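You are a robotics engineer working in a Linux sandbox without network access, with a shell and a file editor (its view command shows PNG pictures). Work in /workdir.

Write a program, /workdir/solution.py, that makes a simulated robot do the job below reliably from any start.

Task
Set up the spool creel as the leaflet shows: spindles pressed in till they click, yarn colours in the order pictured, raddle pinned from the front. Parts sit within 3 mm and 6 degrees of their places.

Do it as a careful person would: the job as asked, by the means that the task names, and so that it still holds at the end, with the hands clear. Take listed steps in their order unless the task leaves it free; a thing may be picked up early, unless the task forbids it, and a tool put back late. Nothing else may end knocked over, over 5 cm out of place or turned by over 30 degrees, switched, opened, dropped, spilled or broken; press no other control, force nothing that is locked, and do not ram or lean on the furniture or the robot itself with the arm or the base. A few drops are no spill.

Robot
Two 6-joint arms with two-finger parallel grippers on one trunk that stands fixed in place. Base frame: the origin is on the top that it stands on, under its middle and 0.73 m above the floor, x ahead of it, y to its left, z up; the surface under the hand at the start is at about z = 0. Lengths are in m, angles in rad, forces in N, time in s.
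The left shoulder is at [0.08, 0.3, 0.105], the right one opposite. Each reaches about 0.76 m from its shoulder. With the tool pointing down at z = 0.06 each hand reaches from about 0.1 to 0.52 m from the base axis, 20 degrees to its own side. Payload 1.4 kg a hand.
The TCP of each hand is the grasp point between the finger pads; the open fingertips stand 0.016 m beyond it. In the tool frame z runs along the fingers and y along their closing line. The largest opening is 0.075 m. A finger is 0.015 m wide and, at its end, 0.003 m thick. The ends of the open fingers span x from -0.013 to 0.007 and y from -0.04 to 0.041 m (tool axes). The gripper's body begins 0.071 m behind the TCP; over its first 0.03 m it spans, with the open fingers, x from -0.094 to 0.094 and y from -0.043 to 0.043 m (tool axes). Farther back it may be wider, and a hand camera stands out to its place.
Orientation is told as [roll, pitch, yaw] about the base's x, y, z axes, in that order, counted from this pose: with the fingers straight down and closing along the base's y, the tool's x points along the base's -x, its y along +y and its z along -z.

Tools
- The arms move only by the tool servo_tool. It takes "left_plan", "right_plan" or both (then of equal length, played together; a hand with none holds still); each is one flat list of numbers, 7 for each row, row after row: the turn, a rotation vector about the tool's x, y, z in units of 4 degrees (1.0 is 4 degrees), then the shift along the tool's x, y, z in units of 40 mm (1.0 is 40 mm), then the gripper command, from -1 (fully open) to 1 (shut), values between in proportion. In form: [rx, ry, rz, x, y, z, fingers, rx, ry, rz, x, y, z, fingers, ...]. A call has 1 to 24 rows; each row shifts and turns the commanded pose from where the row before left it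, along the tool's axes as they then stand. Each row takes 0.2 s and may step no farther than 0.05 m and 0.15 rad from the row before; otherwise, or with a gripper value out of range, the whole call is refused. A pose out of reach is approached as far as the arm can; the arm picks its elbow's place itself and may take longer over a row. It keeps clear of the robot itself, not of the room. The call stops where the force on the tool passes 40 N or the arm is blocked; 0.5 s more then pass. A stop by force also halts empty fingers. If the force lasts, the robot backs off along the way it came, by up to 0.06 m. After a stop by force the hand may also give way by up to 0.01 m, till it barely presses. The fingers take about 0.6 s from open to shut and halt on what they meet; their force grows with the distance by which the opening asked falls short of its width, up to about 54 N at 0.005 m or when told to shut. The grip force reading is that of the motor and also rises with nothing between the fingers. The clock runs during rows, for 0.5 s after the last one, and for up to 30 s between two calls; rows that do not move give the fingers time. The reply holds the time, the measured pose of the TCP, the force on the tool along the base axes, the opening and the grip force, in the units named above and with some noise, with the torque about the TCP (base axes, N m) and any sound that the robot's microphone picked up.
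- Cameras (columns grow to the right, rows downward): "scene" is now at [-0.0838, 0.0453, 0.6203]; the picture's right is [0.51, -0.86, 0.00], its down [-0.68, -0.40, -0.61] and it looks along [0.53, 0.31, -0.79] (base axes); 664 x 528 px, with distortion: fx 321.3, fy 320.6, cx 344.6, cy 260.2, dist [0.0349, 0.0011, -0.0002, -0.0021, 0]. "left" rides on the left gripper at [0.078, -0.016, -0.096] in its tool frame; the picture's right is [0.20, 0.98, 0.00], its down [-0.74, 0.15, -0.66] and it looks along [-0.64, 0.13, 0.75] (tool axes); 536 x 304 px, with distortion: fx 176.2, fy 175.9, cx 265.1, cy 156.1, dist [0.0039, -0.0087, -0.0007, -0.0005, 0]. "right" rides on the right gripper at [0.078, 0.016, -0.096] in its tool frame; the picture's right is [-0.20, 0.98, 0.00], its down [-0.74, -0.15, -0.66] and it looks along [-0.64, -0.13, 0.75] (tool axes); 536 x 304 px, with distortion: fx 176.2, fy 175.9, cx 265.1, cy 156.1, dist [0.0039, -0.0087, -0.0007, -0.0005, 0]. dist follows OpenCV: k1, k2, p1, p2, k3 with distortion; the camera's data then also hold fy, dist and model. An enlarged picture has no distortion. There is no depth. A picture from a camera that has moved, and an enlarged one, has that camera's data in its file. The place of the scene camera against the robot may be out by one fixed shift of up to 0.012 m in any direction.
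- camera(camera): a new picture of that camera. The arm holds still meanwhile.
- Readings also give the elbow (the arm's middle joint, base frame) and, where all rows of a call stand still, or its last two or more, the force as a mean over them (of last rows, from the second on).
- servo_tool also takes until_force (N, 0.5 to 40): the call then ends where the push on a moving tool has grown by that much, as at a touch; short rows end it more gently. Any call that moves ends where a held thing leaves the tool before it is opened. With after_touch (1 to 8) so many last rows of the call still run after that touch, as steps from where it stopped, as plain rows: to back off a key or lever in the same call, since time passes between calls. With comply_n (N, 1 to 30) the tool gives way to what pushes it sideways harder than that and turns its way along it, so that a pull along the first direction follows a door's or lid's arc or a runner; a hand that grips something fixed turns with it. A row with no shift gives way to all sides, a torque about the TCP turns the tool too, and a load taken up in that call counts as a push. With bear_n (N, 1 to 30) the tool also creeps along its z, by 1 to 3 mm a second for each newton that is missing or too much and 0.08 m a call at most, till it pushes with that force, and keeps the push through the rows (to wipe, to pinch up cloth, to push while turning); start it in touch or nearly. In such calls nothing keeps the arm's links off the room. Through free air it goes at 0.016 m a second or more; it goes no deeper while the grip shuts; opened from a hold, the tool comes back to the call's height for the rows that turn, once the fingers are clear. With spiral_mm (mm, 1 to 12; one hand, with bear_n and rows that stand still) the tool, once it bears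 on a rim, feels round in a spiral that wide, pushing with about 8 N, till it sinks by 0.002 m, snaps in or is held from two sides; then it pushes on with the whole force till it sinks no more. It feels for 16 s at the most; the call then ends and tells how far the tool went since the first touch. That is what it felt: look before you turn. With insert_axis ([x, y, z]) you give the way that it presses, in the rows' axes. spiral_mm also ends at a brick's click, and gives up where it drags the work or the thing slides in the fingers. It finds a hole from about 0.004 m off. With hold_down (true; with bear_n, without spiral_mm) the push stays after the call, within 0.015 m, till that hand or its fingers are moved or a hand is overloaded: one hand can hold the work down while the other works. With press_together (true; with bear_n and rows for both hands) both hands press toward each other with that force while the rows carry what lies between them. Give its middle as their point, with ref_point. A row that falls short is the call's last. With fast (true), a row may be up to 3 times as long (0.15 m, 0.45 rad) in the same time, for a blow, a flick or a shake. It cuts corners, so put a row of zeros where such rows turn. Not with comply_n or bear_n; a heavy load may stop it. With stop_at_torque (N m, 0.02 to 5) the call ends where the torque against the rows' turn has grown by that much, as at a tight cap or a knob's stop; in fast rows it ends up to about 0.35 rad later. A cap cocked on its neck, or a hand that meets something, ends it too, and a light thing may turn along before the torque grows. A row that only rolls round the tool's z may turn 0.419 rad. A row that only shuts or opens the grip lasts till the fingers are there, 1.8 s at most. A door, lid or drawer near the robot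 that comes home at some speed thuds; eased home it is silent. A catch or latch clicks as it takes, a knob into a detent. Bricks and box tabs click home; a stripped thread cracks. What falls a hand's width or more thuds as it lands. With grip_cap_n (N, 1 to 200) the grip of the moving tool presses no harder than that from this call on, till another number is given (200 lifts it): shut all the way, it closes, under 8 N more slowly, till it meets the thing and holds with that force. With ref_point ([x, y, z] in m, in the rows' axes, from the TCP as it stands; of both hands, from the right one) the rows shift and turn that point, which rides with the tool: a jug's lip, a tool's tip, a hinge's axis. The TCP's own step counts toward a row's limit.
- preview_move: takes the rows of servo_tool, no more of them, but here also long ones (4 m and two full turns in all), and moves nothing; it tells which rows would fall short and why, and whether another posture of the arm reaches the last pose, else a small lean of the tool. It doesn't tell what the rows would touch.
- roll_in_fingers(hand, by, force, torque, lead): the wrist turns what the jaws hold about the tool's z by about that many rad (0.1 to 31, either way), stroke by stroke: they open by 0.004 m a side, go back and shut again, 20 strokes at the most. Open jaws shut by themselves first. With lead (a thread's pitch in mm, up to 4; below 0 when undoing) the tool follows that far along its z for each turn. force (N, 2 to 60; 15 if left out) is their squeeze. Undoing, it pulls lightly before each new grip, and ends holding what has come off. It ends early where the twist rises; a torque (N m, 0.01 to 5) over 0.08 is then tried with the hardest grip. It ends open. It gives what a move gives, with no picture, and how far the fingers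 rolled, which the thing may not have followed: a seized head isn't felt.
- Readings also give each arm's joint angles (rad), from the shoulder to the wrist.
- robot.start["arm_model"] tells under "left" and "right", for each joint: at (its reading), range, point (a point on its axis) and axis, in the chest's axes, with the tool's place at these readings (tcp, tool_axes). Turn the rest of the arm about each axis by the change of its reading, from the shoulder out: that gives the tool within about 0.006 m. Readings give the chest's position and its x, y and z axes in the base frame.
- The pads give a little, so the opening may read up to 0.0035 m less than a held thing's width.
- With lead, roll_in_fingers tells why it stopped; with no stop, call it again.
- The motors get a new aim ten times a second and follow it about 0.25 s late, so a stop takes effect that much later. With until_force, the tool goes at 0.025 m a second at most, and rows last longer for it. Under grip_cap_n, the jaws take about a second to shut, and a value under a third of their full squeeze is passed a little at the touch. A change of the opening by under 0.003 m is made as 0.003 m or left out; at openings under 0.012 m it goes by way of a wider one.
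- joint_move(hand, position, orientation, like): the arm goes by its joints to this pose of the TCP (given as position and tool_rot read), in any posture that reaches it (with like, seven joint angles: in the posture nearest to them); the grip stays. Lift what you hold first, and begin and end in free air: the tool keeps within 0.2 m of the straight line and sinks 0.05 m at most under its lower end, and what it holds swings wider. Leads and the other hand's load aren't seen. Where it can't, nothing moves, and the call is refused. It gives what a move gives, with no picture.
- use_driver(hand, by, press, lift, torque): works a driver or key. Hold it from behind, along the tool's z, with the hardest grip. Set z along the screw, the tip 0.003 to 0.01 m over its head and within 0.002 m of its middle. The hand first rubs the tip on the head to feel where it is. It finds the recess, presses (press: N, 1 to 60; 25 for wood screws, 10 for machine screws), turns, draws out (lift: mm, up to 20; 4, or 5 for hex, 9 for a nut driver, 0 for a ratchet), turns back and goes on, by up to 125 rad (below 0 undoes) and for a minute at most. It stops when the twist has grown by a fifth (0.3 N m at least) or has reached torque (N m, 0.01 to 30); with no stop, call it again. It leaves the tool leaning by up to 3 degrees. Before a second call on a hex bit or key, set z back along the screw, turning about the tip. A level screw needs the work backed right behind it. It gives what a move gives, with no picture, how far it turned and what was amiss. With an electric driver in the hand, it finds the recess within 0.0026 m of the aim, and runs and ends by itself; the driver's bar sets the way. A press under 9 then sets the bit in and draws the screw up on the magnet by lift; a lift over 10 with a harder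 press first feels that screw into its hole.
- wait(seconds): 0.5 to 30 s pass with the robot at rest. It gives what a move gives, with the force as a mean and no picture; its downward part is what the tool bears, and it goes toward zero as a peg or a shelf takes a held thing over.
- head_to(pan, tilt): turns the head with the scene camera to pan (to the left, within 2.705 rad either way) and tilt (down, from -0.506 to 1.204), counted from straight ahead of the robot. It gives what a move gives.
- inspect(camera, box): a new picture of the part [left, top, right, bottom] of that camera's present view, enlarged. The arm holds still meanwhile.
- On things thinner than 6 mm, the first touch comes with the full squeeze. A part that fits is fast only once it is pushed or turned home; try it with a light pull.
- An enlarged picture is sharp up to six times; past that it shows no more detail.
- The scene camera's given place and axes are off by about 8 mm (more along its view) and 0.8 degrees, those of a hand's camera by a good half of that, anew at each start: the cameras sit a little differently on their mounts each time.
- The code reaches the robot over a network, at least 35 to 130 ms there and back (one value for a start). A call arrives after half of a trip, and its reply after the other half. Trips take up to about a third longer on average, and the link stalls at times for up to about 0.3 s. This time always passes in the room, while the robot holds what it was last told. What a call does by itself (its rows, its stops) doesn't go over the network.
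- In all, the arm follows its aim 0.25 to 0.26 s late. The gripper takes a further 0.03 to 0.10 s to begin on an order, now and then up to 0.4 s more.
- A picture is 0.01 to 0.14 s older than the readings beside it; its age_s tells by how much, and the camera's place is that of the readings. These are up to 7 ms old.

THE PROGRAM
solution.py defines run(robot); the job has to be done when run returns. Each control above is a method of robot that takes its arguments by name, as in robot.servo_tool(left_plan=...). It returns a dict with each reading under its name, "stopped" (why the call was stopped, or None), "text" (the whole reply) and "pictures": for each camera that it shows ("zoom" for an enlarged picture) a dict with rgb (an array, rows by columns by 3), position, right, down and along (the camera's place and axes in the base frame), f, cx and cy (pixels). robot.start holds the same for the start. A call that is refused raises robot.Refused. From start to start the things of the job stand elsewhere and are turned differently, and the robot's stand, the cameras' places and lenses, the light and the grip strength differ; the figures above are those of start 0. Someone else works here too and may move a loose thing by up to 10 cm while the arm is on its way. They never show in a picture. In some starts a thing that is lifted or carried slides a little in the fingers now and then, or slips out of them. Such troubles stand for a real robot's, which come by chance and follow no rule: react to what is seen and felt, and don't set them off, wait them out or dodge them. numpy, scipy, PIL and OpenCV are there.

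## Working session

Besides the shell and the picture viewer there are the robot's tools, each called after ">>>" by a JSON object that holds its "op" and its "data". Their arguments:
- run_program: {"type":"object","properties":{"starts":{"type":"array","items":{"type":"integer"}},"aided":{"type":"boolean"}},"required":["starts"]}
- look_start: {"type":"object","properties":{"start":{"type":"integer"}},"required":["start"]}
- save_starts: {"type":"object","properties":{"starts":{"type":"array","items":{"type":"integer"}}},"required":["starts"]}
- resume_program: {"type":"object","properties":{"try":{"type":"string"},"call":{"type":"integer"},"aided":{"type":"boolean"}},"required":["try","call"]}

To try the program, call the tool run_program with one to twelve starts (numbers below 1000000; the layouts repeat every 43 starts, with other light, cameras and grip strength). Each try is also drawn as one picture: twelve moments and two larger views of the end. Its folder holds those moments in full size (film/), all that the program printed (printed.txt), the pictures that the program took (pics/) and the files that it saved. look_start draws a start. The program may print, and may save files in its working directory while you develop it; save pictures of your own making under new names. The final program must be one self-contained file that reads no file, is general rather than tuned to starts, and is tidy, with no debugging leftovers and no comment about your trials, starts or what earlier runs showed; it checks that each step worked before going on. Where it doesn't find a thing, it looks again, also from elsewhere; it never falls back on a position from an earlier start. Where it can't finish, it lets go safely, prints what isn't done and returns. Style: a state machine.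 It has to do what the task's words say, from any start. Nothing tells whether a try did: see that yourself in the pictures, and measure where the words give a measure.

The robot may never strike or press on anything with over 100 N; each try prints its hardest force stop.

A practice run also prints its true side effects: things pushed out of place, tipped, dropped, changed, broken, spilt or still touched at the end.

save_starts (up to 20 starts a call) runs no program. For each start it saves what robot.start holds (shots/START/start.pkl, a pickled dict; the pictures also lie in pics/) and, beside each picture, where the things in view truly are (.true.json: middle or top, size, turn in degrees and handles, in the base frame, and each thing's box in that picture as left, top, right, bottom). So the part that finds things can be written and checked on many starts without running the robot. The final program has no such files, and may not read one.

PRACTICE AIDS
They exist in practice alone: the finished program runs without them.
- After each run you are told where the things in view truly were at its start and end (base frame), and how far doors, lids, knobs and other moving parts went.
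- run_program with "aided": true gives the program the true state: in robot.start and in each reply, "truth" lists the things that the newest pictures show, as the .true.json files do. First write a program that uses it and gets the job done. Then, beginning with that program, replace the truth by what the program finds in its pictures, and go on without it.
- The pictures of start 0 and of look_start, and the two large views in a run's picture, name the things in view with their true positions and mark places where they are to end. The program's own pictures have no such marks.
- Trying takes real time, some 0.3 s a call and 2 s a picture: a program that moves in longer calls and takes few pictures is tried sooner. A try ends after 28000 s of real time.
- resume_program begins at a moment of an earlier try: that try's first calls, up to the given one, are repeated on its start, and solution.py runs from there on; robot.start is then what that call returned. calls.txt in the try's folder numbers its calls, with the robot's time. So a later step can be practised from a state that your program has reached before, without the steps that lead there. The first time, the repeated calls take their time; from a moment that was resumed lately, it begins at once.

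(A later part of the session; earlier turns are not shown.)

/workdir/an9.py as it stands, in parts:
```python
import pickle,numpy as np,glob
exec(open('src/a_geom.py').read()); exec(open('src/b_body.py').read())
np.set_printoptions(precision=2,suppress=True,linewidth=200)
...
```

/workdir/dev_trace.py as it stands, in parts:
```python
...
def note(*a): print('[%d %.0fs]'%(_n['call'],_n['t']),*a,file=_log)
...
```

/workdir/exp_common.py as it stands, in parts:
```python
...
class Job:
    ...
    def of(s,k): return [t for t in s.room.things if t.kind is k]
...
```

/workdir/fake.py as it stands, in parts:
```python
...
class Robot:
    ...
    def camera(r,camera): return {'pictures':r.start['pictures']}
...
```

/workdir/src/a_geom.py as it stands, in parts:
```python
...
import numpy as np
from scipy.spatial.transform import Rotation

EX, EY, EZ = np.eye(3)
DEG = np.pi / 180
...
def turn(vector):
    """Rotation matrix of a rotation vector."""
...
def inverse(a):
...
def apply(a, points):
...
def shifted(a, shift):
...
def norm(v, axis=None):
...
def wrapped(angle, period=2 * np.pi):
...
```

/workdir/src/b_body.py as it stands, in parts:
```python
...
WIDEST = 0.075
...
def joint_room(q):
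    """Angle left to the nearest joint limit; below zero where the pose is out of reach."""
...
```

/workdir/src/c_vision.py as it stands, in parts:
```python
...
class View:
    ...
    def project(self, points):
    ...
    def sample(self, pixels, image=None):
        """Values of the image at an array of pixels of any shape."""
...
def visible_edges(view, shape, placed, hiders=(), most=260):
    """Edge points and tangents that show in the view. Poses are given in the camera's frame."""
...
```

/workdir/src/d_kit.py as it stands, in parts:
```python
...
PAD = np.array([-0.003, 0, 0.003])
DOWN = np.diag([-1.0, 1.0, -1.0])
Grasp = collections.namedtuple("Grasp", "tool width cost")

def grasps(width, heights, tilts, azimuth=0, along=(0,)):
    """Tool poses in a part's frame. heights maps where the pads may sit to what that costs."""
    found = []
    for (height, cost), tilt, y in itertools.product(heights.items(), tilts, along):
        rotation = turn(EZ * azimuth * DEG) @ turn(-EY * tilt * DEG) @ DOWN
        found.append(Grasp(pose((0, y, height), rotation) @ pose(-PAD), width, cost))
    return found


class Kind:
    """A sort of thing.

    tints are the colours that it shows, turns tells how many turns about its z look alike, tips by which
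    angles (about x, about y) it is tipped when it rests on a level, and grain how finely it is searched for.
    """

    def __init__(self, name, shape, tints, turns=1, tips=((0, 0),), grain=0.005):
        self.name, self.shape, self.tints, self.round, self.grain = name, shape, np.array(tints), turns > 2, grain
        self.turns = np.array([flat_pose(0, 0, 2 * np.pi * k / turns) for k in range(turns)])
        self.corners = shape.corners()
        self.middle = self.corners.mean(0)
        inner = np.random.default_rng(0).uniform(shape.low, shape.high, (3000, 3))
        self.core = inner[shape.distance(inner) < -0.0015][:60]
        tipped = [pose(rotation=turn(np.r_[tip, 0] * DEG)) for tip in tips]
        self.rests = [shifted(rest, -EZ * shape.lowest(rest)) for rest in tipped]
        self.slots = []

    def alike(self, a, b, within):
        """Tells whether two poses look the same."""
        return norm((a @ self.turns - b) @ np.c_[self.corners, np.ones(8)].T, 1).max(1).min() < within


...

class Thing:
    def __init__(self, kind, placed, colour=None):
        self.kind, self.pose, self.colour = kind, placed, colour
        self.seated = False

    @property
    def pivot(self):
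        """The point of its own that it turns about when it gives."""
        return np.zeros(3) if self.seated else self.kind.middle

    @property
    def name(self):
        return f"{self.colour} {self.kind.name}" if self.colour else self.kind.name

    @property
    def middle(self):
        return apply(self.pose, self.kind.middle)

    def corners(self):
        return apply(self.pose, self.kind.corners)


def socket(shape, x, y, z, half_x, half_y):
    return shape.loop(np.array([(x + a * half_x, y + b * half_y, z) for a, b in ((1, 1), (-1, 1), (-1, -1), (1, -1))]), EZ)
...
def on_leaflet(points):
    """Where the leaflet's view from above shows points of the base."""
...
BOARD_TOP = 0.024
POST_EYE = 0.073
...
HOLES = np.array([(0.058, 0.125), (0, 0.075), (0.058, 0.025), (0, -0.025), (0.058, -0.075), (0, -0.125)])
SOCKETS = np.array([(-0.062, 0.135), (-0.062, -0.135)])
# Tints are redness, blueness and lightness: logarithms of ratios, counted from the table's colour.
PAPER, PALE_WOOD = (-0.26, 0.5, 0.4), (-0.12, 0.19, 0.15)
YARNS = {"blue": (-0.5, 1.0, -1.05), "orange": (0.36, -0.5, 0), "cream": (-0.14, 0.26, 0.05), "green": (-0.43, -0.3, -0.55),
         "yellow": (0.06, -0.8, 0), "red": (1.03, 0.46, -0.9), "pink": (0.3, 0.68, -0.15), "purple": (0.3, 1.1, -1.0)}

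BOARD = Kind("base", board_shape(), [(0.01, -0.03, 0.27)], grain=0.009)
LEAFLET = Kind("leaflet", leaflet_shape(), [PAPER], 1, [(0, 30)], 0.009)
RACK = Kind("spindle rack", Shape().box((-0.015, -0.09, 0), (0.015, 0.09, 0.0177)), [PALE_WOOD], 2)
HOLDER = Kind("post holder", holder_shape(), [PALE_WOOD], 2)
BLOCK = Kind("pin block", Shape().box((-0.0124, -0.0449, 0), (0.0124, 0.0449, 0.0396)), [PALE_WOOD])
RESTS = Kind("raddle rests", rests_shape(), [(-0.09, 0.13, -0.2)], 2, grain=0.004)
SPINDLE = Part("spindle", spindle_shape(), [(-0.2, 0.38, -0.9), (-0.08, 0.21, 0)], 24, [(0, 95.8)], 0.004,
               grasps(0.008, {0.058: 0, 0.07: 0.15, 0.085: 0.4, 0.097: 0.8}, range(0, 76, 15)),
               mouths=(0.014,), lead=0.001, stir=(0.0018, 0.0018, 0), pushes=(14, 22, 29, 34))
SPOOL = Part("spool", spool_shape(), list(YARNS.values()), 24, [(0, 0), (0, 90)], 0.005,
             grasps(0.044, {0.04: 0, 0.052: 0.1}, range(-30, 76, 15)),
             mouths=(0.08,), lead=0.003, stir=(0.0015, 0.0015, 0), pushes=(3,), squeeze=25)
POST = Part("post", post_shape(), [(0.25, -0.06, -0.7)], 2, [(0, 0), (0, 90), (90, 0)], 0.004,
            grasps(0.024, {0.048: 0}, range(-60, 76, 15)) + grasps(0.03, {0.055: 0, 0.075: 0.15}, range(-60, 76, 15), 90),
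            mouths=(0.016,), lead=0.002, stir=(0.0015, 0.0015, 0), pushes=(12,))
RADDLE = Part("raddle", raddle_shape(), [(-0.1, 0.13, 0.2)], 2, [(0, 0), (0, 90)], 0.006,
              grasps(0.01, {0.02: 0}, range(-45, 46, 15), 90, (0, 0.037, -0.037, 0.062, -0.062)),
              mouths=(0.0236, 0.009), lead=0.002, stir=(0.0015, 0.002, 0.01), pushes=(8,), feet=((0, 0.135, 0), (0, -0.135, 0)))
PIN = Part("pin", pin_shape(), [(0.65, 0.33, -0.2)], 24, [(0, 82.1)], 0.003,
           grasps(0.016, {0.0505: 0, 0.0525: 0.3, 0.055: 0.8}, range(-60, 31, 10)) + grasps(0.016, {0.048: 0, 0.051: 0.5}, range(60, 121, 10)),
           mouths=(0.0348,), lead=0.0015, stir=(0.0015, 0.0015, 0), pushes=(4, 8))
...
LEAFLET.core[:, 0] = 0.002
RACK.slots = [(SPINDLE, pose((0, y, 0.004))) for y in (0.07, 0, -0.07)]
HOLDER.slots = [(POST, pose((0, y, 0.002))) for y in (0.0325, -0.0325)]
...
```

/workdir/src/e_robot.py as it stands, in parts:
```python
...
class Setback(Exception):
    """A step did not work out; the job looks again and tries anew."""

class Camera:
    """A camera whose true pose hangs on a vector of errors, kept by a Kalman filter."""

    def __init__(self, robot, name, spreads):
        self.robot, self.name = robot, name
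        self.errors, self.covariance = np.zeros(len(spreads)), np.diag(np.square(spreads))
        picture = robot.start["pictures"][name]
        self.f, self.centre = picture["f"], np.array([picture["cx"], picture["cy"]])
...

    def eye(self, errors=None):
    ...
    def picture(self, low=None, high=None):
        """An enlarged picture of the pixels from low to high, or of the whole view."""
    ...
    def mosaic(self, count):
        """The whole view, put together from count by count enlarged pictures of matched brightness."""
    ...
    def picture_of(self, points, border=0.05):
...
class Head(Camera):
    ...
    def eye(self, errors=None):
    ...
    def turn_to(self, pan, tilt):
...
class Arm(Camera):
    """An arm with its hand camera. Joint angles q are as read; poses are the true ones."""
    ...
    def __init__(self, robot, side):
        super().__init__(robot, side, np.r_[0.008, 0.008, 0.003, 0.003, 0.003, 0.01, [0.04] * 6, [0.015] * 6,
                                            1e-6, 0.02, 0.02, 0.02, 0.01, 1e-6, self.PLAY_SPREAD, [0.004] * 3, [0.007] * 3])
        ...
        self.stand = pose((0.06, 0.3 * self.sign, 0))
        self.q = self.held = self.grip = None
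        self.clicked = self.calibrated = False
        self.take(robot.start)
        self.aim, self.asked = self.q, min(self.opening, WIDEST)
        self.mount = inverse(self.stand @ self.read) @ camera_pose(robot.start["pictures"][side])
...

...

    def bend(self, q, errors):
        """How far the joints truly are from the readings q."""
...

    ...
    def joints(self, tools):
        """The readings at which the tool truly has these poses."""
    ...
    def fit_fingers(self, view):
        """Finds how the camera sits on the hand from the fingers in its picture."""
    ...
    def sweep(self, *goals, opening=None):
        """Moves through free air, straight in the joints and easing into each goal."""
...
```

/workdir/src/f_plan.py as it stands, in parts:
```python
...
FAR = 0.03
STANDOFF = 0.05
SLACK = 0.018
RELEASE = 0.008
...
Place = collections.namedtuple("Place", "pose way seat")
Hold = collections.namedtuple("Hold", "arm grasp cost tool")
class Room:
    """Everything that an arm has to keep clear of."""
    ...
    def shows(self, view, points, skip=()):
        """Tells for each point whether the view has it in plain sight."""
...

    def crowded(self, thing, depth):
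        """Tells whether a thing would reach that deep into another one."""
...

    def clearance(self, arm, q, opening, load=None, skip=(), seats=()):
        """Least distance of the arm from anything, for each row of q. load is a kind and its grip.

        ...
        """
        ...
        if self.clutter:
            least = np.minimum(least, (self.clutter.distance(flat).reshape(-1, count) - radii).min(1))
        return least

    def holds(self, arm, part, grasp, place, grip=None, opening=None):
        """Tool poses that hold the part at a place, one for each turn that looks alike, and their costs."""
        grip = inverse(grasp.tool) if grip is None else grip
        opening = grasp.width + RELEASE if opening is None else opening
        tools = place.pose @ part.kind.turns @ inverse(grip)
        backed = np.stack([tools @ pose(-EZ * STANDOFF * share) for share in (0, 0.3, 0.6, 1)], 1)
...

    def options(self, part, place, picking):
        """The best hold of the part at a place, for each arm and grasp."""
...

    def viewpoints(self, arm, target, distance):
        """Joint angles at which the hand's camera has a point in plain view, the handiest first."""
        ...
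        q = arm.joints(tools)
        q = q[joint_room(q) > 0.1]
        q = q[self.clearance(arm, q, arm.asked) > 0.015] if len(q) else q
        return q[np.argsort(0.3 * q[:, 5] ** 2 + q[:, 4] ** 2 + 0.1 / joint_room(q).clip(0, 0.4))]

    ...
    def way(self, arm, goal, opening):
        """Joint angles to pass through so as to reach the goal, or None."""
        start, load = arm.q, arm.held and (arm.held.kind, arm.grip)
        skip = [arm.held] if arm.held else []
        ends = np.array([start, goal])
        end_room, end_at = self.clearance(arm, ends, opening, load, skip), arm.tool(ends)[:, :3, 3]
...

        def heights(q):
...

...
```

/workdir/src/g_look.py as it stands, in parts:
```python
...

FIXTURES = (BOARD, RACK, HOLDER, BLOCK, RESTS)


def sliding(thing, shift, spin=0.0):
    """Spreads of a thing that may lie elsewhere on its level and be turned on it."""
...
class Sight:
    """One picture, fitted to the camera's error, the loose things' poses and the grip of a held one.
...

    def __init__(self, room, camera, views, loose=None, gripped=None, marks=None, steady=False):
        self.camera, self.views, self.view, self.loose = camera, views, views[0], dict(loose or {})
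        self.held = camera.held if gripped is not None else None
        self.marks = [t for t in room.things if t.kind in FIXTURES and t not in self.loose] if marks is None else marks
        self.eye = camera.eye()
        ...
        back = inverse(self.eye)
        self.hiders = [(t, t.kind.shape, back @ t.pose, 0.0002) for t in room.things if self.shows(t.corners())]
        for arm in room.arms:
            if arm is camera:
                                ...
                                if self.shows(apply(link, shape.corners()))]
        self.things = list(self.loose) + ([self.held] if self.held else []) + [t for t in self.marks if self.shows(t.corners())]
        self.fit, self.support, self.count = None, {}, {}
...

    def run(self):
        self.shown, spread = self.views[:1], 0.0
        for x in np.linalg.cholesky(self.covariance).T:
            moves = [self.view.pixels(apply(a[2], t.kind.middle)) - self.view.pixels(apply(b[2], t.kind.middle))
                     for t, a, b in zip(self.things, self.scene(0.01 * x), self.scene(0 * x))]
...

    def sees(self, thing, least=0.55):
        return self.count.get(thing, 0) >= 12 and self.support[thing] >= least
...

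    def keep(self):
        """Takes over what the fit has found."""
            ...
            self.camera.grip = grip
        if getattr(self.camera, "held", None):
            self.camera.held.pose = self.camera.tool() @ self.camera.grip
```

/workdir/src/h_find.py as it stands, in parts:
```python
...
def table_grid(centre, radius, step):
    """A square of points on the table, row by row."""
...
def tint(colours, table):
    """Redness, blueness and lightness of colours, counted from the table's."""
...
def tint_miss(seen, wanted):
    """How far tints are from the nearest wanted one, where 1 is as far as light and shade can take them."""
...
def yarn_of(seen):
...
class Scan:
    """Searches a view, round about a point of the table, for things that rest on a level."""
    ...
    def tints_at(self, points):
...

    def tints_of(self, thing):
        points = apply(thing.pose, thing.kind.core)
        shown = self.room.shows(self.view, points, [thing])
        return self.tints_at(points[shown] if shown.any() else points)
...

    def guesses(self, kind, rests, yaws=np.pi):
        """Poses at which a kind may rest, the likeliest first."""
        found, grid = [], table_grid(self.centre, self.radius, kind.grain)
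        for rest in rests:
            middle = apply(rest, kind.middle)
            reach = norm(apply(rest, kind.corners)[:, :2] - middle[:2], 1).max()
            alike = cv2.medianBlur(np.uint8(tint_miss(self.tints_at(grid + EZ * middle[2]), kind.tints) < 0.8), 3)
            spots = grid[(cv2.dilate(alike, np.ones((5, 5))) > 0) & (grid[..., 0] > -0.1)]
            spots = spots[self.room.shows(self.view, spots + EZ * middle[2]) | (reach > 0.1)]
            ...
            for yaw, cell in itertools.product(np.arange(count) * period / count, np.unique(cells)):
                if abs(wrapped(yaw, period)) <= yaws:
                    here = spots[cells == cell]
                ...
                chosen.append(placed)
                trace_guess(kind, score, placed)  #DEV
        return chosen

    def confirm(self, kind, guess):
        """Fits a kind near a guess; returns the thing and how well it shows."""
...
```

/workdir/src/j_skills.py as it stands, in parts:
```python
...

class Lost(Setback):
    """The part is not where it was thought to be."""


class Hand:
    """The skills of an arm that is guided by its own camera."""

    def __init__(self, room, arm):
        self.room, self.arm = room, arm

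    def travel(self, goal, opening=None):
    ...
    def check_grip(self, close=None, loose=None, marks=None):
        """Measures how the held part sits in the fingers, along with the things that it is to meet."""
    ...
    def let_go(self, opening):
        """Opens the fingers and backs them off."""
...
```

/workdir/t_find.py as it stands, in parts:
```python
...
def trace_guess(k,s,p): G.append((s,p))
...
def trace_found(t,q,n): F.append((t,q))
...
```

```bash
cd /workdir; cp -r src src_bak1; python3 - <<'E'
def sub(p,*pairs):
    s=open(p).read()
    for a,b in zip(pairs[::2],pairs[1::2]):
        assert a in s,(p,a)
        s=s.replace(a,b)
    open(p,'w').write(s)
def between(p,a,b,new):
    s=open(p).read(); i=s.index(a); j=s.index(b,i) if b else len(s); open(p,'w').write(s[:i]+new+s[j:])

p='src/d_kit.py'
between(p,'def grasps(','class Kind:','''def grasps(width, heights, tilts, azimuth=0, along=(0,), pad=PAD):
    """Tool poses in a part's frame. heights maps where the pads may sit to what that costs."""
    found = []
    for (height, cost), tilt, y in itertools.product(heights.items(), tilts, along):
        rotation = turn(EZ * azimuth * DEG) @ turn(-EY * tilt * DEG) @ DOWN
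        found.append(Grasp(pose((0, y, height), rotation) @ pose(-np.array(pad)), width, cost))
    return found


''')
between(p,'class Thing:','    @property\n    def pivot','''class Thing:
    """A thing in the room. It follows its base, the thing that it sits in."""

    def __init__(self, kind, placed):
        self.kind, self.local, self.base, self.colour = kind, placed, None, None

    @property
    def pose(self):
        return self.base.pose @ self.local if self.base else self.local

    @pose.setter
    def pose(self, placed):
        self.local = inverse(self.base.pose) @ placed if self.base else placed

    def sit_in(self, base):
        placed, self.base = self.pose, base
        self.pose = placed

    @property
    def seated(self):
        return self.base is not None and self.base.kind is BOARD

''')
sub(p,'PAPER, PALE_WOOD = (-0.26, 0.5, 0.4)','PAPER, PALE_WOOD = (-0.22, 0.4, 0.4)',
 '"pink": (0.3, 0.68, -0.15), "purple": (0.3, 1.1, -1.0)','"pink": (0.36, 0.57, -0.2), "purple": (0.32, 0.92, -0.9)',
 '[(0.25, -0.06, -0.7)]','[(0.24, -0.1, -0.7), (0.11, 0.08, -0.4)]',
 '''0.097: 0.8}, range(0, 76, 15)),''','''0.097: 0.8}, range(0, 76, 15))
               + grasps(0.008, {0.05: 1.5, 0.062: 1.5}, (-60, -50), pad=(0.002, 0, 0.011))
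               + grasps(0.008, {0.05: 2}, (75, 90), pad=(0, 0, 0.01)),''',
 '''{0.04: 0, 0.052: 0.1}, range(-30, 76, 15)),''','''{0.04: 0, 0.052: 0.1}, range(-30, 76, 15)) + grasps(0.044, {0.04: 0.6}, (-60, -45, 90)),''',
 '''0.075: 0.15}, range(-60, 76, 15), 90),''','''0.075: 0.15}, range(-60, 76, 15), 90)
            + grasps(0.024, {0.048: 0.4}, (-60, -50, 60, 70, 90), pad=(0, 0, 0.008))
            + grasps(0.03, {0.055: 0.4, 0.072: 0.5}, (-60, -50, 60, 70, 90), 90, pad=(0, 0, 0.009)),''',
 'MARK' if False else 'RACK.slots = [','''FIXTURES = {BOARD: 1, LEAFLET: 1, HOLDER: 1, BLOCK: 1, RACK: 2, RESTS: 1}
PARTS = {POST: 2, SPINDLE: 6, PIN: 2, RADDLE: 1, SPOOL: len(YARNS)}
RACK.slots = [''')

p='src/f_plan.py'
between(p,'    def crowded(','    def clearance(','''    def of(self, kind):
        return [thing for thing in self.things if thing.kind is kind]

    def crowded(self, thing, depth, skip=()):
        """Tells whether a thing would reach that deep into another one."""
        points = apply(thing.pose, thing.kind.core)
        return any(np.sort(other.kind.shape.distance(apply(inverse(other.pose), points)))[4] < -depth
                   for other in self.things if other not in (thing, thing.base, *skip))

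''')
sub(p,"(self.clutter.distance(flat).reshape(-1, count) - radii).min(1))","(self.clutter.distance(flat).reshape(-1, count) - radii).min(1).clip(0.004))")
between(p,'    def options(','    def viewpoints(','''    def hold(self, arm, part, grasp, place, picking=False, grip=None):
        """The best way to hold the part at a place with a grasp; its cost is infinite if there is none."""
        tools, costs = self.holds(arm, part, grasp, place, grip, grasp.width + (SLACK if picking else RELEASE))
        return Hold(arm, grasp, costs.min(), tools[costs.argmin()])

''')
sub(p,'''    def holds(self, arm, part, grasp, place, grip=None, opening=None):''','''    def holds(self, arm, part, grasp, place, grip, opening):''',
'''        opening = grasp.width + RELEASE if opening is None else opening
''','',
'''        q = q[joint_room(q) > 0.1]
        q = q[self.clearance(arm, q, arm.asked) > 0.015] if len(q) else q
''','''        q = q[(joint_room(q) > 0.1) & (tools[:, 2, 3] > (0.18 if arm.held else 0.13))]
        q = q[self.clearance(arm, q, arm.opening, arm.load, [arm.held]) > 0.02] if len(q) else q
''',
'''        start, load = arm.q, arm.held and (arm.held.kind, arm.grip)
        skip = [arm.held] if arm.held else []
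''','''        start, load, skip = arm.q, arm.load, [arm.held]
''')
sub('src/e_robot.py','''    def bend(self''','''    @property
    def load(self):
        return self.held and (self.held.kind, self.grip)

    def bend(self''','''        self.clicked = self.calibrated = False
''','''        self.clicked = self.calibrated = False
        self.trouble = collections.Counter()
''','np.r_[0.008, 0.008, 0.003,','np.r_[0.011, 0.011, 0.003,',
'''class Camera:''','''class Lost(Setback):
    """A thing is not where it was thought to be."""

    def __init__(self, thing):
        super().__init__(f"the {thing.name} is not where it was")
        self.thing = thing


class Camera:''',
'''        self.robot, self.name = robot, name
''','''        self.robot, self.name, self.held = robot, name, None
''',"self.q = self.held = self.grip = None","self.q = self.grip = None")

p='src/g_look.py'
sub(p,'''FIXTURES = (BOARD, RACK, HOLDER, BLOCK, RESTS)


''','''
''','''if getattr(self.camera, "held", None):''','if self.camera.held:',
"[t for t in room.things if t.kind in FIXTURES and t not in self.loose] if marks is None else marks",
"[t for t in room.things if t.kind in FIXTURES] if marks is None else marks",
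"[t for t in self.marks if self.shows(t.corners())]","[t for t in self.marks if t not in self.loose and self.shows(t.corners())]",
'''    def run(self):
''','''    def run(self):
        if not self.things:
            return self
''')
between(p,'    def sees(','    def keep(','''    def share(self, thing):
        """How much of a thing is in the picture and not hidden."""
        whole = visible_edges(None, thing.kind.shape, inverse(self.eye) @ thing.pose)[0]
        return self.count.get(thing, 0) / max(len(whole), 1)

    def sees(self, thing):
        return self.count.get(thing, 0) >= 12 and self.support[thing] >= (0.4 if thing.kind is PIN else 0.55)

    def misses(self, thing):
        """Tells whether a thing that ought to show well doesn't."""
        return self.count.get(thing, 0) >= 40 and self.support[thing] < 0.4 and (thing.kind is BOARD or self.share(thing) > 0.6)

    def agrees(self):
        """Tells whether the picture bears out most of what is known."""
        return sum(self.support[t] * self.count[t] for t in self.things) > max(60, 0.55 * sum(self.count.values()))

''')

p='src/h_find.py'
between(p,'    def confirm(',None,'''    def confirm(self, kind, guess, base=None, old=None):
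        """Fits a kind near a guess; returns the thing and how well it shows. old is a thing that it may be."""
        thing, room = Thing(kind, guess), self.room
        thing.sit_in(base)
        family = [other for other in room.things if old and old in (other, other.base)]
        if room.crowded(thing, 0.006, family):
            return thing, 0.0
        shift = 0.002 if base else kind.grain
        spreads = sliding(thing, shift, 2 * shift / norm(kind.corners[-1] - kind.middle))
        sight = Sight(room, self.camera, [self.view], {thing: spreads}, marks=[], steady=bool(room.things), unseen=family).run()
        thing.pose = sight.state(sight.fit.x)[1][thing]
        tints = self.tints_of(thing, family)
        thing.colour = yarn_of(np.median(tints, 0)) if kind is SPOOL else None
        alike = (tint_miss(tints, [YARNS[thing.colour]] if thing.colour else kind.tints) < 1).mean()
        if room.crowded(thing, 0.002, family) or sight.share(thing) < 0.4:
            return thing, 0.0
        return thing, sight.support[thing] * min(1, 0.4 + alike)

    def find(self, kind, most, old=None):
        """Yields up to so many things of a kind, those that show best first, each one after the last is in the room."""
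        slots = [(base.pose @ slot, base) for base in self.room.things for part, slot in base.kind.slots if part is kind]
        for guesses in (slots, None):
            if guesses is None and most > 0:
                guesses = [(guess, None) for guess in self.guesses(kind)]
            while guesses and most > 0:
                rated = sorted((self.confirm(kind, guess, base, old) for guess, base in guesses), key=lambda entry: -entry[1])
                thing, rating = rated[0]
                trace_found(thing, rating)  #DEV
                if rating < (0.55 if thing.base or old else 0.68 if kind in PARTS or kind is RESTS else 0.62):
                    break
                yield thing
                most -= 1
                guesses = [(other.pose, other.base) for other, rating in rated[1:] if rating > 0.4]

    def read_leaflet(self, leaflet):
        """The yarn colours that the leaflet's view from above has at the base's holes, or None."""
        angles = np.arange(12) * np.pi / 6
        discs = on_leaflet((HOLES[:, None] + 0.015 * np.c_[np.cos(angles), np.sin(angles)]).reshape(-1, 2))
        margin = on_leaflet(np.c_[np.full(9, 0.13), np.linspace(-0.15, 0.15, 9)])
        points = apply(leaflet.pose, np.vstack([discs, margin]))
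        if not self.room.shows(self.view, points, [leaflet]).all():
            return None
        tints = self.tints_at(points)
        printed = np.median(tints[:len(discs)].reshape(len(HOLES), -1, 3), 1) - np.median(tints[len(discs):], 0)
        real = PAPER + printed * (1.45, 1.45, 1.1)
        colours = [yarn_of(one) for one in real]
        note('leaflet', colours, tint_miss(real, SPOOL.tints))  #DEV
        return colours if len(set(colours)) == len(HOLES) and tint_miss(real, SPOOL.tints).max() < 1.5 else None


class Clutter:
    """How near points are to whatever stands on the table and is no part of the kit."""

    STEP, LEVELS = 0.01, 24

    def __init__(self, scan):
        room, view = scan.room, scan.view
        grid = table_grid(scan.centre, scan.radius + 0.1, self.STEP)
        columns = (grid[:, :, None] + np.outer(np.arange(self.LEVELS) * self.STEP, EZ)).reshape(-1, 3)
        tints = tint(view.smooth, scan.table)
        contrast = cv2.morphologyEx(tints[..., 2], cv2.MORPH_GRADIENT, np.ones((3, 3)))
        strange = np.uint8((norm(tints[..., :2], -1) > 0.25) | (contrast > 0.25))
        solid = view.sample(view.project(columns), cv2.dilate(strange, np.ones((9, 9)))) > 0
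        solid[solid] = room.shows(view, columns[solid])
        solid = np.cumprod(solid.reshape(-1, self.LEVELS), 1) > 0
        feet = grid.reshape(-1, 3)
        solid[(feet[:, 0] < 0.1) | ~solid[:, 2]] = False
        for arm in room.arms:
            solid[norm(feet - arm.stand[:3, 3], 1) < 0.13] = False
        for thing in room.things:
            solid[thing.kind.shape.distance(apply(inverse(thing.pose), feet)) < 0.025] = False
        solid[0, 0] = True
        self.origin = grid[0, 0]
        self.distances = ndimage.distance_transform_edt(~solid.reshape(*grid.shape[:2], -1)) * self.STEP

    def distance(self, points):
        cells = np.clip(np.round((points - self.origin) / self.STEP).astype(int), 0, np.array(self.distances.shape) - 1)
        return self.distances[tuple(cells.T)] + norm(points - self.origin - cells * self.STEP, 1) - self.STEP
''')
sub(p,'''    def tints_of(self, thing):
        points = apply(thing.pose, thing.kind.core)
        shown = self.room.shows(self.view, points, [thing])''','''    def tints_of(self, thing, skip=()):
        points = apply(thing.pose, thing.kind.core)
        shown = self.room.shows(self.view, points, [thing, *skip])''',
'''    def guesses(self, kind, rests, yaws=np.pi):
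        """Poses at which a kind may rest, the likeliest first."""
        found, grid = [], table_grid(self.centre, self.radius, kind.grain)
        for rest in rests:
''','''    def guesses(self, kind):
        """Poses at which a kind may rest, on the table or on the base, the likeliest first."""
        found, grid = [], table_grid(self.centre, self.radius, kind.grain)
        on_board = np.zeros(grid.shape[:2], bool)
        for board in self.room.of(BOARD) if kind in PARTS else ():
            on_board = (np.abs(apply(inverse(board.pose), grid)[..., :2]) < BOARD.shape.high[:2]).all(-1)
        for rest, raised in itertools.product(kind.rests, np.unique(on_board)):
            rest = shifted(rest, EZ * BOARD_TOP * raised)
''',"& (grid[..., 0] > -0.1)]","& (grid[..., 0] > -0.1) & (on_board == raised)]",
"if abs(wrapped(yaw, period)) <= yaws:","if kind not in (BOARD, LEAFLET, BLOCK) or abs(wrapped(yaw)) < 0.8:",
"                trace_guess(kind, score, placed)  #DEV\n","")
sub('src/g_look.py',"marks=None, steady=False):","marks=None, steady=False, unseen=()):","for t in room.things if self.shows(t.corners())]\n        for arm","for t in room.things if t not in unseen and self.shows(t.corners())]\n        for arm")
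sub('src/a_geom.py',"from scipy.spatial","from scipy import ndimage\nfrom scipy.spatial")
E
cat > src/i_seat.py <<'E'


# ----------------------------------------------------------------------------------------------
# Where the parts go
# ----------------------------------------------------------------------------------------------

class Seat:
    """A place on the base for a part. under lists the seats of the parts that it goes onto."""

    def __init__(self, name, kind, board, spot, under=(), colour=None):
        self.name, self.kind, self.board, self.spot, self.under, self.colour = name, kind, board, spot, under, colour
        self.part, self.spin, self.setbacks = None, np.eye(4), 0

    def takes(self, part):
        return part.kind is self.kind and part.colour == self.colour and not part.seated

    def loose(self):
        """The seated parts that it goes onto, with how far they may be from where they were seen last."""
        return {seat.part: np.array([0.0002] * 3 + [0.008, 0.008, 0 if seat.kind.round else 0.01]) for seat in self.under[:1] if self.kind is not RADDLE}

    def pose(self):
        """The part's pose at home, moved over to the spindle's tip or the post's hole as they truly stand."""
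        home = self.board.pose @ self.spot @ self.spin
        if self.kind is SPOOL:
            return shifted(home, (apply(self.under[0].part.pose, EZ * 0.106) - apply(home, EZ * 0.08)) * (1, 1, 0))
        if self.kind is PIN:
            return shifted(home, apply(self.under[0].part.pose, EZ * POST_EYE) - apply(home, EZ * 0.02))
        return home

    def place(self):
        home = self.pose()
        return Place(home, home[:3, 2] * (self.kind.mouths[0] + 0.015), [self.board] + [seat.part for seat in self.under])


def seats_as_pictured(board, colours):
    """The seats for each step of the leaflet; within a step, those farthest from the robot come first."""
    holes = np.argsort(-HOLES[:, 0], kind="stable")
    spindles = [Seat(f"spindle {k + 1}", SPINDLE, board, pose((*HOLES[k], 0.01))) for k in holes]
    spools = [Seat(f"{colours[k]} spool", SPOOL, board, pose((*HOLES[k], 0.036)), [under], colours[k]) for k, under in zip(holes, spindles)]
    posts = [Seat(f"{side} post", POST, board, pose((*at, 0.008))) for side, at in zip(("left", "right"), SOCKETS)]
    raddle = Seat("raddle", RADDLE, board, pose((SOCKETS[0, 0], 0, 0.061)), posts)
    pins = [Seat(f"{side} pin", PIN, board, post.spot @ pose((0.02, 0, POST_EYE), turn(-EY * np.pi / 2)), [post, raddle])
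            for side, post in zip(("left", "right"), posts)]
    return [spindles, spools, posts, [raddle], pins]


def source_of(part, room):
    """The place that a part is taken from: out of a fixture along its own z, else straight up."""
    way = part.pose[:3, 2] * min(part.kind.mouths[0] + 0.013, 0.034) if part.base else EZ * 0.027
    return Place(part.pose, way, room.things)


def stopovers(part, room):
    """Free places on the table where a part can be put down to be taken anew, the nearest first."""
    spots = table_grid((0.3, 0), 0.8, 0.04).reshape(-1, 3)
    reach = np.min([np.abs(norm(spots - arm.stand[:3, 3], 1) - 0.33) for arm in room.arms], 0)
    space = np.min([thing.kind.shape.distance(apply(inverse(thing.pose), spots)) for thing in room.things if thing is not part]
                   + [room.clutter.distance(spots + EZ * 0.02), spots[:, 0] - 0.03], 0) - norm(part.kind.corners[-1] - part.kind.middle)
    merit = np.minimum(space, 0.08) - 0.4 * reach - 0.1 * norm(spots - part.middle, 1)
    chosen = []
    for k in np.argsort(-merit):
        if space[k] > 0.015 and len(chosen) < 4 and all(norm(spots[k] - other) > 0.1 for other in chosen):
            chosen.append(spots[k])
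    for spot, rest in itertools.product(chosen, part.kind.rests):
        upright = rest[2, 2] > 0.9
        for yaw in range(0, 360 // len(part.kind.turns) if upright else 360, 30):
            placed = pose(spot, turn(EZ * yaw * DEG)) @ shifted(rest, -apply(rest, part.kind.middle) * (1, 1, 0))
            yield Place(placed, EZ * 0.027, [part])
E
cat > src/k_job.py <<'E'


# ----------------------------------------------------------------------------------------------
# Keeping track of where everything is
# ----------------------------------------------------------------------------------------------

READY = np.array([0, -0.1, 0.03, 1.2, 0, 0])
PARKED = np.array([2.3, 0.4, -0.45, 1.45, 0, 0])
KIT_RADIUS = 0.65


class Workshop:
    """The robot and what it knows of its table."""

    def __init__(self, robot):
        self.arms = [Arm(robot, "left"), Arm(robot, "right")]
        self.head, self.room = Head(robot), Room(self.arms)
        self.hands = {arm: Hand(self.room, arm) for arm in self.arms}
        self.board = self.colours = None
        self.unseen = np.zeros((0, 3))

    def unfold(self):
        """Lifts both hands over all that stands on the table and swings them out of the head's view."""
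        for arm in self.arms:
            arm.sweep(READY, READY + PARKED * (arm.sign, 0, 0, 0, 0, 0), PARKED * (arm.sign, 1, 1, 1, 1, 1))

    def park(self, arm):
        if abs(arm.q[0]) < PARKED[0] - 0.1:
            self.hands[arm].travel(PARKED * (arm.sign, 1, 1, 1, 1, 1))

    def use(self, arm):
        """Makes room for an arm, sees to it that its errors are known, and returns its hand."""
        for other in self.arms:
            if other is not arm:
                self.park(other)
        if not arm.calibrated:
            self.calibrate(arm)
        return self.hands[arm]

    def calibrate(self, arm):
        """Learns an arm's errors from pictures of the known things, taken in several postures."""
        local = apply(inverse(self.board.pose), arm.stand[:3, 3])
        towards = apply(self.board.pose, (0, np.clip(local[1], -0.25, 0), 0)) - arm.stand[:3, 3]
        ahead = np.array([np.arctan2(towards[1], towards[0]), 0, 0, 0, 0, 0]) + (norm(towards) > 0.5) * np.array([0, 0.2, 0, -0.4, 0, 0])
        postures = [(0, -0.1, 0.05, 1.2, 0, 0), (0.2, 0.25, -0.2, 0.9, -0.4, 0.7), (-0.2, 0, 0.1, 0.9, 0.4, -0.7),
                    (0, -0.3, 0.1, 1.2, 0, 0.3), (0.3, -0.2, 0, 1.3, 0, -0.3), (-0.3, -0.2, 0, 1.3, 0, 0)]
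        good, fingers = 0, False
        for q in ahead + postures:
            while self.room.clearance(arm, q[None], WIDEST)[0] < FAR - 0.002 and q[1] > -0.5:
                q[1] -= 0.1
            self.hands[arm].travel(q)
            fingers = fingers or arm.fit_fingers(arm.picture(arm.size * (0.24, 0.3), arm.size * (0.75, 0.8)))
            sight = Sight(self.room, arm, [arm.picture()], marks=self.room.things).run()
            if sight.agrees():
                sight.keep()
                good += 1
            if good == 3:
                arm.calibrated = True
                return
        arm.covariance = arm.covariance + arm.first_covariance
        raise Lost(self.board)

    def find_board(self):
        """Searches the head's view for the base, from which everything else is then measured."""
        view = self.head.mosaic(3)
        self.room.things += itertools.islice(Scan(self.room, self.head, view, (0.3, 0), 0.8).find(BOARD, 1), 1)
        for self.board in self.room.things:
            Sight(self.room, self.head, [view], {self.board: sliding(self.board, 0.005, 0.02)}).run().keep()
            self.forget_table()
            scan = self.review(self.head, view, self.board.middle, KIT_RADIUS)
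            others = {thing: sliding(thing, 0.002, 0.02) for thing in self.room.things if thing is not self.board and not thing.base}
            Sight(self.room, self.head, [view], others, marks=[self.board]).run().keep()
            self.room.clutter = Clutter(scan)
            return True
        return False

    def forget_table(self):
        """Counts all of the table round the base that an arm can work on as not seen yet."""
        points = table_grid(self.board.middle, KIT_RADIUS, 0.03).reshape(-1, 3)
        away = np.min([norm(points - arm.stand[:3, 3], 1) for arm in self.arms], 0)
        behind = apply(inverse(self.board.pose), points)[:, 0] > 0.35
        self.unseen = points[(away > 0.08) & (away < 0.68) & (points[:, 0] > -0.03) & ~behind] + EZ * 0.03

    def review(self, camera, view, centre, radius):
        """Brings what is known of a part of the table up to date from a view."""
        room = self.room
        standing = [thing for thing in room.things if not any(thing is arm.held for arm in self.arms)]
        sight = Sight(room, camera, [view], marks=standing).run()
        if sight.agrees():
            sight.keep()
        scan = Scan(room, camera, view, centre, radius)
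        for thing in standing:
            if sight.misses(thing) and not thing.seated and norm(thing.middle[:2] - centre[:2]) < radius + 0.1:
                self.follow(thing, scan)
        for kind, count in {**FIXTURES, **PARTS}.items():
            if kind in PARTS or not room.clutter or kind is LEAFLET:
                for thing in scan.find(kind, count - len(room.of(kind))):
                    room.things.append(thing)
        for leaflet in room.of(LEAFLET):
            self.colours = self.colours or scan.read_leaflet(leaflet)
        seen = room.shows(view, self.unseen, room.things) & (np.abs(self.unseen - centre)[:, :2].max(1) < radius)
        self.unseen = self.unseen[~seen]
        return scan

    def follow(self, thing, scan):
        """Finds a thing anew that doesn't show at its place; a part that isn't near is forgotten."""
        found, rating = scan.confirm(thing.kind, thing.pose, thing.base, thing)
        if rating < 0.6 and thing.kind in FIXTURES:
            found = next(scan.find(thing.kind, 1, thing), thing)
        if rating >= 0.6 or thing.kind in FIXTURES:
            thing.pose = found.pose
        else:
            self.room.things.remove(thing)

    def look_at(self, target, radius=0.2):
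        """Reviews the table round a point with a hand's camera; tells whether one could get there."""
        busy = [arm for arm in self.arms if arm.held]
        for arm in busy or sorted(self.arms, key=lambda one: norm(target - one.stand[:3, 3]) - 0.1 * one.calibrated):
            if len(self.room.viewpoints(arm, target, 0.3)):
                hand = self.use(arm)
                for q in self.room.viewpoints(arm, target, 0.3)[:3]:
                    if self.room.way(arm, q, arm.opening):
                        hand.travel(q)
                        self.review(arm, arm.mosaic(2), target, radius)
                        return True
        return False

    def look_further(self, wanted):
        """Looks at the unseen part of the table that is most wanted; tells whether there was one.

        wanted gives a weight for each of some points.
        """
        weights = (norm(self.unseen[:, None] - self.unseen, -1) < 0.12) @ wanted(self.unseen)
        if weights.max(initial=0) < 3:
            return False
        target = self.unseen[weights.argmax()]
        self.unseen = self.unseen[norm(self.unseen - target, 1) > 0.05]
        if not self.look_at(target):
            self.unseen = self.unseen[norm(self.unseen - target, 1) > 0.1]
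        return True


# ----------------------------------------------------------------------------------------------
# The job: a state machine. Each state is a method that returns the next state.
# ----------------------------------------------------------------------------------------------

PATIENCE = 8


class Job:
    def __init__(self, robot):
        self.robot, self.shop = robot, Workshop(robot)
        self.room = self.shop.room
        self.steps = []
        self.seat = self.part = self.hold = self.stopover = self.lost = None
        self.setbacks = self.searches = self.checks = 0

    @property
    def seats(self):
        return [seat for step in self.steps for seat in step]

    @property
    def hand(self):
        return self.shop.hands[self.hold.arm]

    @property
    def holding(self):
        return self.hold is not None and self.hold.arm.held is not None

    def run(self, state):
        while state:
            trace_state(self, state)  #DEV
            try:
                state = state()
            except (Setback, self.robot.Refused) as trouble:
                state = self.note_setback(trouble, state)

    def note_setback(self, trouble, state):
        print(f"Setback in '{state.__name__}': {trouble}")
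        note('SETBACK', state.__name__, trouble)  #DEV
        self.setbacks += 1
        self.lost = getattr(trouble, "thing", self.lost)
        if self.seat:
            self.seat.setbacks += 1
        if state in (self.give_up, self.finish):
            return self.report
        if self.setbacks > 5 * PATIENCE or (self.seat.setbacks if self.seat else self.setbacks) > PATIENCE:
            return self.give_up
        return self.recover if self.shop.board else self.survey

    def survey(self):
        """Finds the kit with the head's camera, turning the head until the base is in view."""
        shop = self.shop
        shop.unfold()
        for pan in (None, 0.0, 0.8, -0.8):
            if pan is not None:
                shop.head.turn_to(pan, 0.95)
            if shop.find_board():
                return self.look_round
        return self.give_up

    def look_round(self):
        """Looks into the corners near the parts that were hidden from the head, and reads the leaflet."""
        shop = self.shop
        middles = np.array([thing.middle for thing in self.room.things if thing.kind in PARTS or thing is shop.board])
        if shop.look_further(lambda points: 1.0 * (norm(points[:, None] - middles, -1).min(1, initial=1) < 0.2)):
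            return self.look_round
        if not shop.colours:
            leaflets = [apply(leaflet.pose, on_leaflet(np.zeros((1, 2)))[0]) for leaflet in self.room.of(LEAFLET)]
            shop.look_at(leaflets[0] if leaflets else apply(shop.board.pose, (0.2, 0, 0.05)), 0.3)
        if not shop.colours:
            raise Setback("the leaflet can't be read")
        self.steps = seats_as_pictured(shop.board, shop.colours)
        return self.choose

    def choose(self):
        """Takes up the next seat of the leaflet's first step that isn't done."""
        waiting = next(filter(None, ([seat for seat in step if not seat.part] for step in self.steps)), None)
        if not waiting:
            return self.check_all
        self.seat = min(waiting, key=lambda seat: seat.setbacks)
        return self.plan if any(map(self.seat.takes, self.room.things)) else self.search

    def search(self):
        """Looks for a part for the seat: where it was last, then from the head, then all over the table."""
        shop = self.shop

        def found():
            return any(map(self.seat.takes, self.room.things))

        last = self.part.middle * (1, 1, 0) if self.part and self.seat.takes(self.part) else None
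        if last is not None and shop.look_at(last + EZ * 0.03) and found():
            return self.plan
        for arm in shop.arms:
            shop.park(arm)
        shop.review(shop.head, shop.head.mosaic(3), shop.board.middle, KIT_RADIUS)
        hidden = shop.unseen
        shop.forget_table()
        centre = last if last is not None else hidden.mean(0) if len(hidden) else shop.board.middle
        while not found() and shop.look_further(lambda points: 1 / (0.5 + 2 * norm(points - centre, 1))):
            pass
        if not found():
            self.seat.setbacks += PATIENCE // 2
            raise Setback(f"no part for the {self.seat.name} is to be found")
        return self.plan

    def plan(self):
        """Chooses the part, the arm and the grasp, with a stopover on the table if no grasp suits both ends."""
        room, seat = self.room, self.seat
        parts = sorted(filter(seat.takes, room.things), key=lambda part: norm(part.middle - seat.pose()[:3, 3]))[:4]
        ways = [(arm, grasp, grasp.cost + 0.4 * (abs(arm.q[0]) > 2) + arm.trouble[seat, k])
                for arm in room.arms for k, grasp in enumerate(seat.kind.grasps)]
        endings = [(cost + room.hold(arm, parts[0], grasp, seat.place()).cost, arm, grasp) for arm, grasp, cost in ways]
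        endings = sorted((ending for ending in endings if ending[0] < np.inf), key=lambda ending: ending[0])
        best, self.stopover = np.inf, None
        for (cost, arm, grasp), part in itertools.product(endings, parts):
            if cost + 0.6 < best:
                hold = room.hold(arm, part, grasp, source_of(part, room), True)
                if cost + hold.cost < best:
                    best, self.part, self.hold = cost + hold.cost, part, hold
        if best > 9 and endings:
            best = self.plan_stopover(parts, ways, endings, best)
        if best == np.inf:
            raise Setback(f"no grasp gets a part to the {seat.name}")
        note('CHOOSE', seat.name, self.hold.arm.name, describe(self.hold.grasp), 'cost %.1f' % best, 'via' if self.stopover else '')  #DEV
        return self.reach

    def plan_stopover(self, parts, ways, endings, best):
        room = self.room
        for part in parts[:2]:
            starts = [(cost, room.hold(arm, part, grasp, source_of(part, room), True)) for arm, grasp, cost in ways]
            starts = sorted(((cost + hold.cost, hold) for cost, hold in starts if hold.cost < np.inf), key=lambda start: start[0])[:6]
            for place in stopovers(part, room) if starts else ():
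                first, hold = min(((cost + room.hold(hold.arm, part, hold.grasp, place).cost, hold) for cost, hold in starts), key=lambda start: start[0])
                if first + endings[0][0] < best:
                    second = min(cost + room.hold(arm, part, grasp, place, True).cost for cost, arm, grasp in endings[:12])
                    if first + second < best:
                        best, self.part, self.hold, self.stopover = first + second, part, hold, place
        return best

    def reach(self):
        """Brings the open fingers before the part and measures it from there."""
        hold, part = self.hold, self.part
        hand = self.shop.use(hold.arm)
        part.pose = hold.tool @ inverse(hold.grasp.tool)
        hold.arm.trouble[self.seat, [grasp is hold.grasp for grasp in part.kind.grasps].index(True)] += 0.5
        hand.travel(hold.arm.joints(hold.tool @ pose(-EZ * STANDOFF)), hold.grasp.width + SLACK)
        hand.size_up(part)
        if self.room.hold(hold.arm, part, hold.grasp, source_of(part, self.room), True).cost == np.inf:
            raise Setback(f"there is no room for the fingers at the {part.name}")
        return self.grasp

    def grasp(self):
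        self.hand.grasp(self.part, self.hold.grasp, source_of(self.part, self.room))
        return self.set_down if self.stopover else self.carry

    def carry(self):
        """Takes the part, as it now sits in the fingers, to just before its seat."""
        arm, seat = self.hold.arm, self.seat
        hold = self.room.hold(arm, self.part, self.hold.grasp, seat.place(), grip=arm.grip)
        if hold.cost == np.inf:
            return self.set_down
        seat.spin = seat.spin @ pose(rotation=(inverse(seat.pose()) @ hold.tool @ arm.grip)[:3, :3])
        self.hand.travel(arm.joints(shifted(hold.tool, seat.place().way)))
        return self.insert

    def insert(self):
        self.hand.insert(self.seat)
        return self.release

    def release(self):
        """Lets go of the seated part and checks that it stays home."""
        seat, part = self.seat, self.part
        self.hand.let_go(self.hold.grasp.width + RELEASE)
        part.sit_in(seat.board)
        seat.part = part
        self.hand.check_seated(seat)
        return self.choose

    def set_down(self):
        """Puts the held part on the table, from where it is taken anew."""
        arm, grasp = self.hold.arm, self.hold.grasp
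        places = itertools.chain([self.stopover] if self.stopover else [], stopovers(self.part, self.room))
        holds = ((self.room.hold(arm, self.part, grasp, place, grip=arm.grip), place) for place in places)
        hold, place = next(((hold, place) for hold, place in holds if hold.cost < 6), (None, None))
        self.stopover = None
        if not hold:
            raise Setback(f"there is no place to put the {self.part.name} down")
        self.hand.travel(arm.joints(shifted(hold.tool, place.way)))
        self.hand.set_down(hold.tool @ arm.grip, grasp.width + SLACK)
        return self.choose if self.seat.setbacks <= PATIENCE else self.finish

    def recover(self):
        """Gets the hand clear, finds out what it holds and where a lost thing is, and goes on from there."""
        shop, lost, self.lost = self.shop, self.lost, None
        for hand in shop.hands.values():
            slipped = hand.get_clear()
            lost = slipped or lost
        if lost and lost.kind in PARTS:
            for seat in self.seats:
                if seat.part is lost:
                    seat.part = None
            lost.sit_in(None)
            self.room.things[:] = [thing for thing in self.room.things if thing is not lost]
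        if lost:
            shop.look_at(lost.middle * (1, 1, 0) + EZ * 0.03) if lost.kind in PARTS else shop.relocate(lost)
        if self.holding:
            self.hand.check_grip()
            return self.carry if self.seat.setbacks % 3 and not self.stopover else self.set_down
        return self.choose if self.steps else self.look_round

    def check_all(self):
        """Parks the arms and checks from the head that every part is still in its seat."""
        shop = self.shop
        self.seat = None
        for arm in shop.arms:
            shop.park(arm)
        sight = Sight(self.room, shop.head, [shop.head.picture_of(shop.board.corners(), 0.12)], marks=self.room.things).run()
        note('CHECK', {seat.name: (round(sight.support.get(seat.part, 0), 2), round(sight.share(seat.part), 1)) for seat in self.seats})  #DEV
        return self.finish

    def give_up(self):
        """Puts down what is held."""
        if self.holding:
            self.seat.setbacks += PATIENCE
            self.hand.get_clear()
        if self.holding:
            self.set_down()
        return self.finish

    def finish(self):
        for arm in self.shop.arms:
            if not arm.held:
                self.shop.park(arm)
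        return self.report

    def report(self):
        missing = [seat.name for seat in self.seats if not seat.part] if self.steps else ["all of it"]
        print("Not done: " + ", ".join(missing) if missing else "The creel is set up.")


def run(robot):
    job = Job(robot)
    job.run(job.survey)
E
python3 - <<'E'
exec(open('/dev/stdin').read()) if False else None
def sub(p,*pairs):
    s=open(p).read()
    for a,b in zip(pairs[::2],pairs[1::2]):
        assert a in s,(p,a)
        s=s.replace(a,b)
    open(p,'w').write(s)
sub('/workdir/src/e_robot.py','''        self.errors, self.covariance = np.zeros(len(spreads)), np.diag(np.square(spreads))
''','''        self.errors = np.zeros(len(spreads))
        self.covariance = self.first_covariance = np.diag(np.square(spreads))
''')
sub('/workdir/src/k_job.py','''    def look_at(self''','''    def relocate(self, fixture):
        """Finds a fixture that has been moved, with the head's camera or else with a hand's."""
        before = fixture.pose
        for arm in self.arms:
            self.park(arm)
        self.review(self.head, self.head.mosaic(3), fixture.middle, 0.2)
        if fixture.pose is before and any(arm.calibrated for arm in self.arms):
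            self.look_at(fixture.middle)

    def look_at(self''')
E
cat > /workdir/ed.py <<'E'
def sub(p,*pairs):
    p='/workdir/src/'+p; s=open(p).read()
    for a,b in zip(pairs[::2],pairs[1::2]):
        assert a in s,(p,a)
        s=s.replace(a,b)
    open(p,'w').write(s)
def between(p,a,b,new):
    p='/workdir/src/'+p; s=open(p).read(); i=s.index(a); j=s.index(b,i) if b else len(s); open(p,'w').write(s[:i]+new+s[j:])
E
```

```text
(no output)
```

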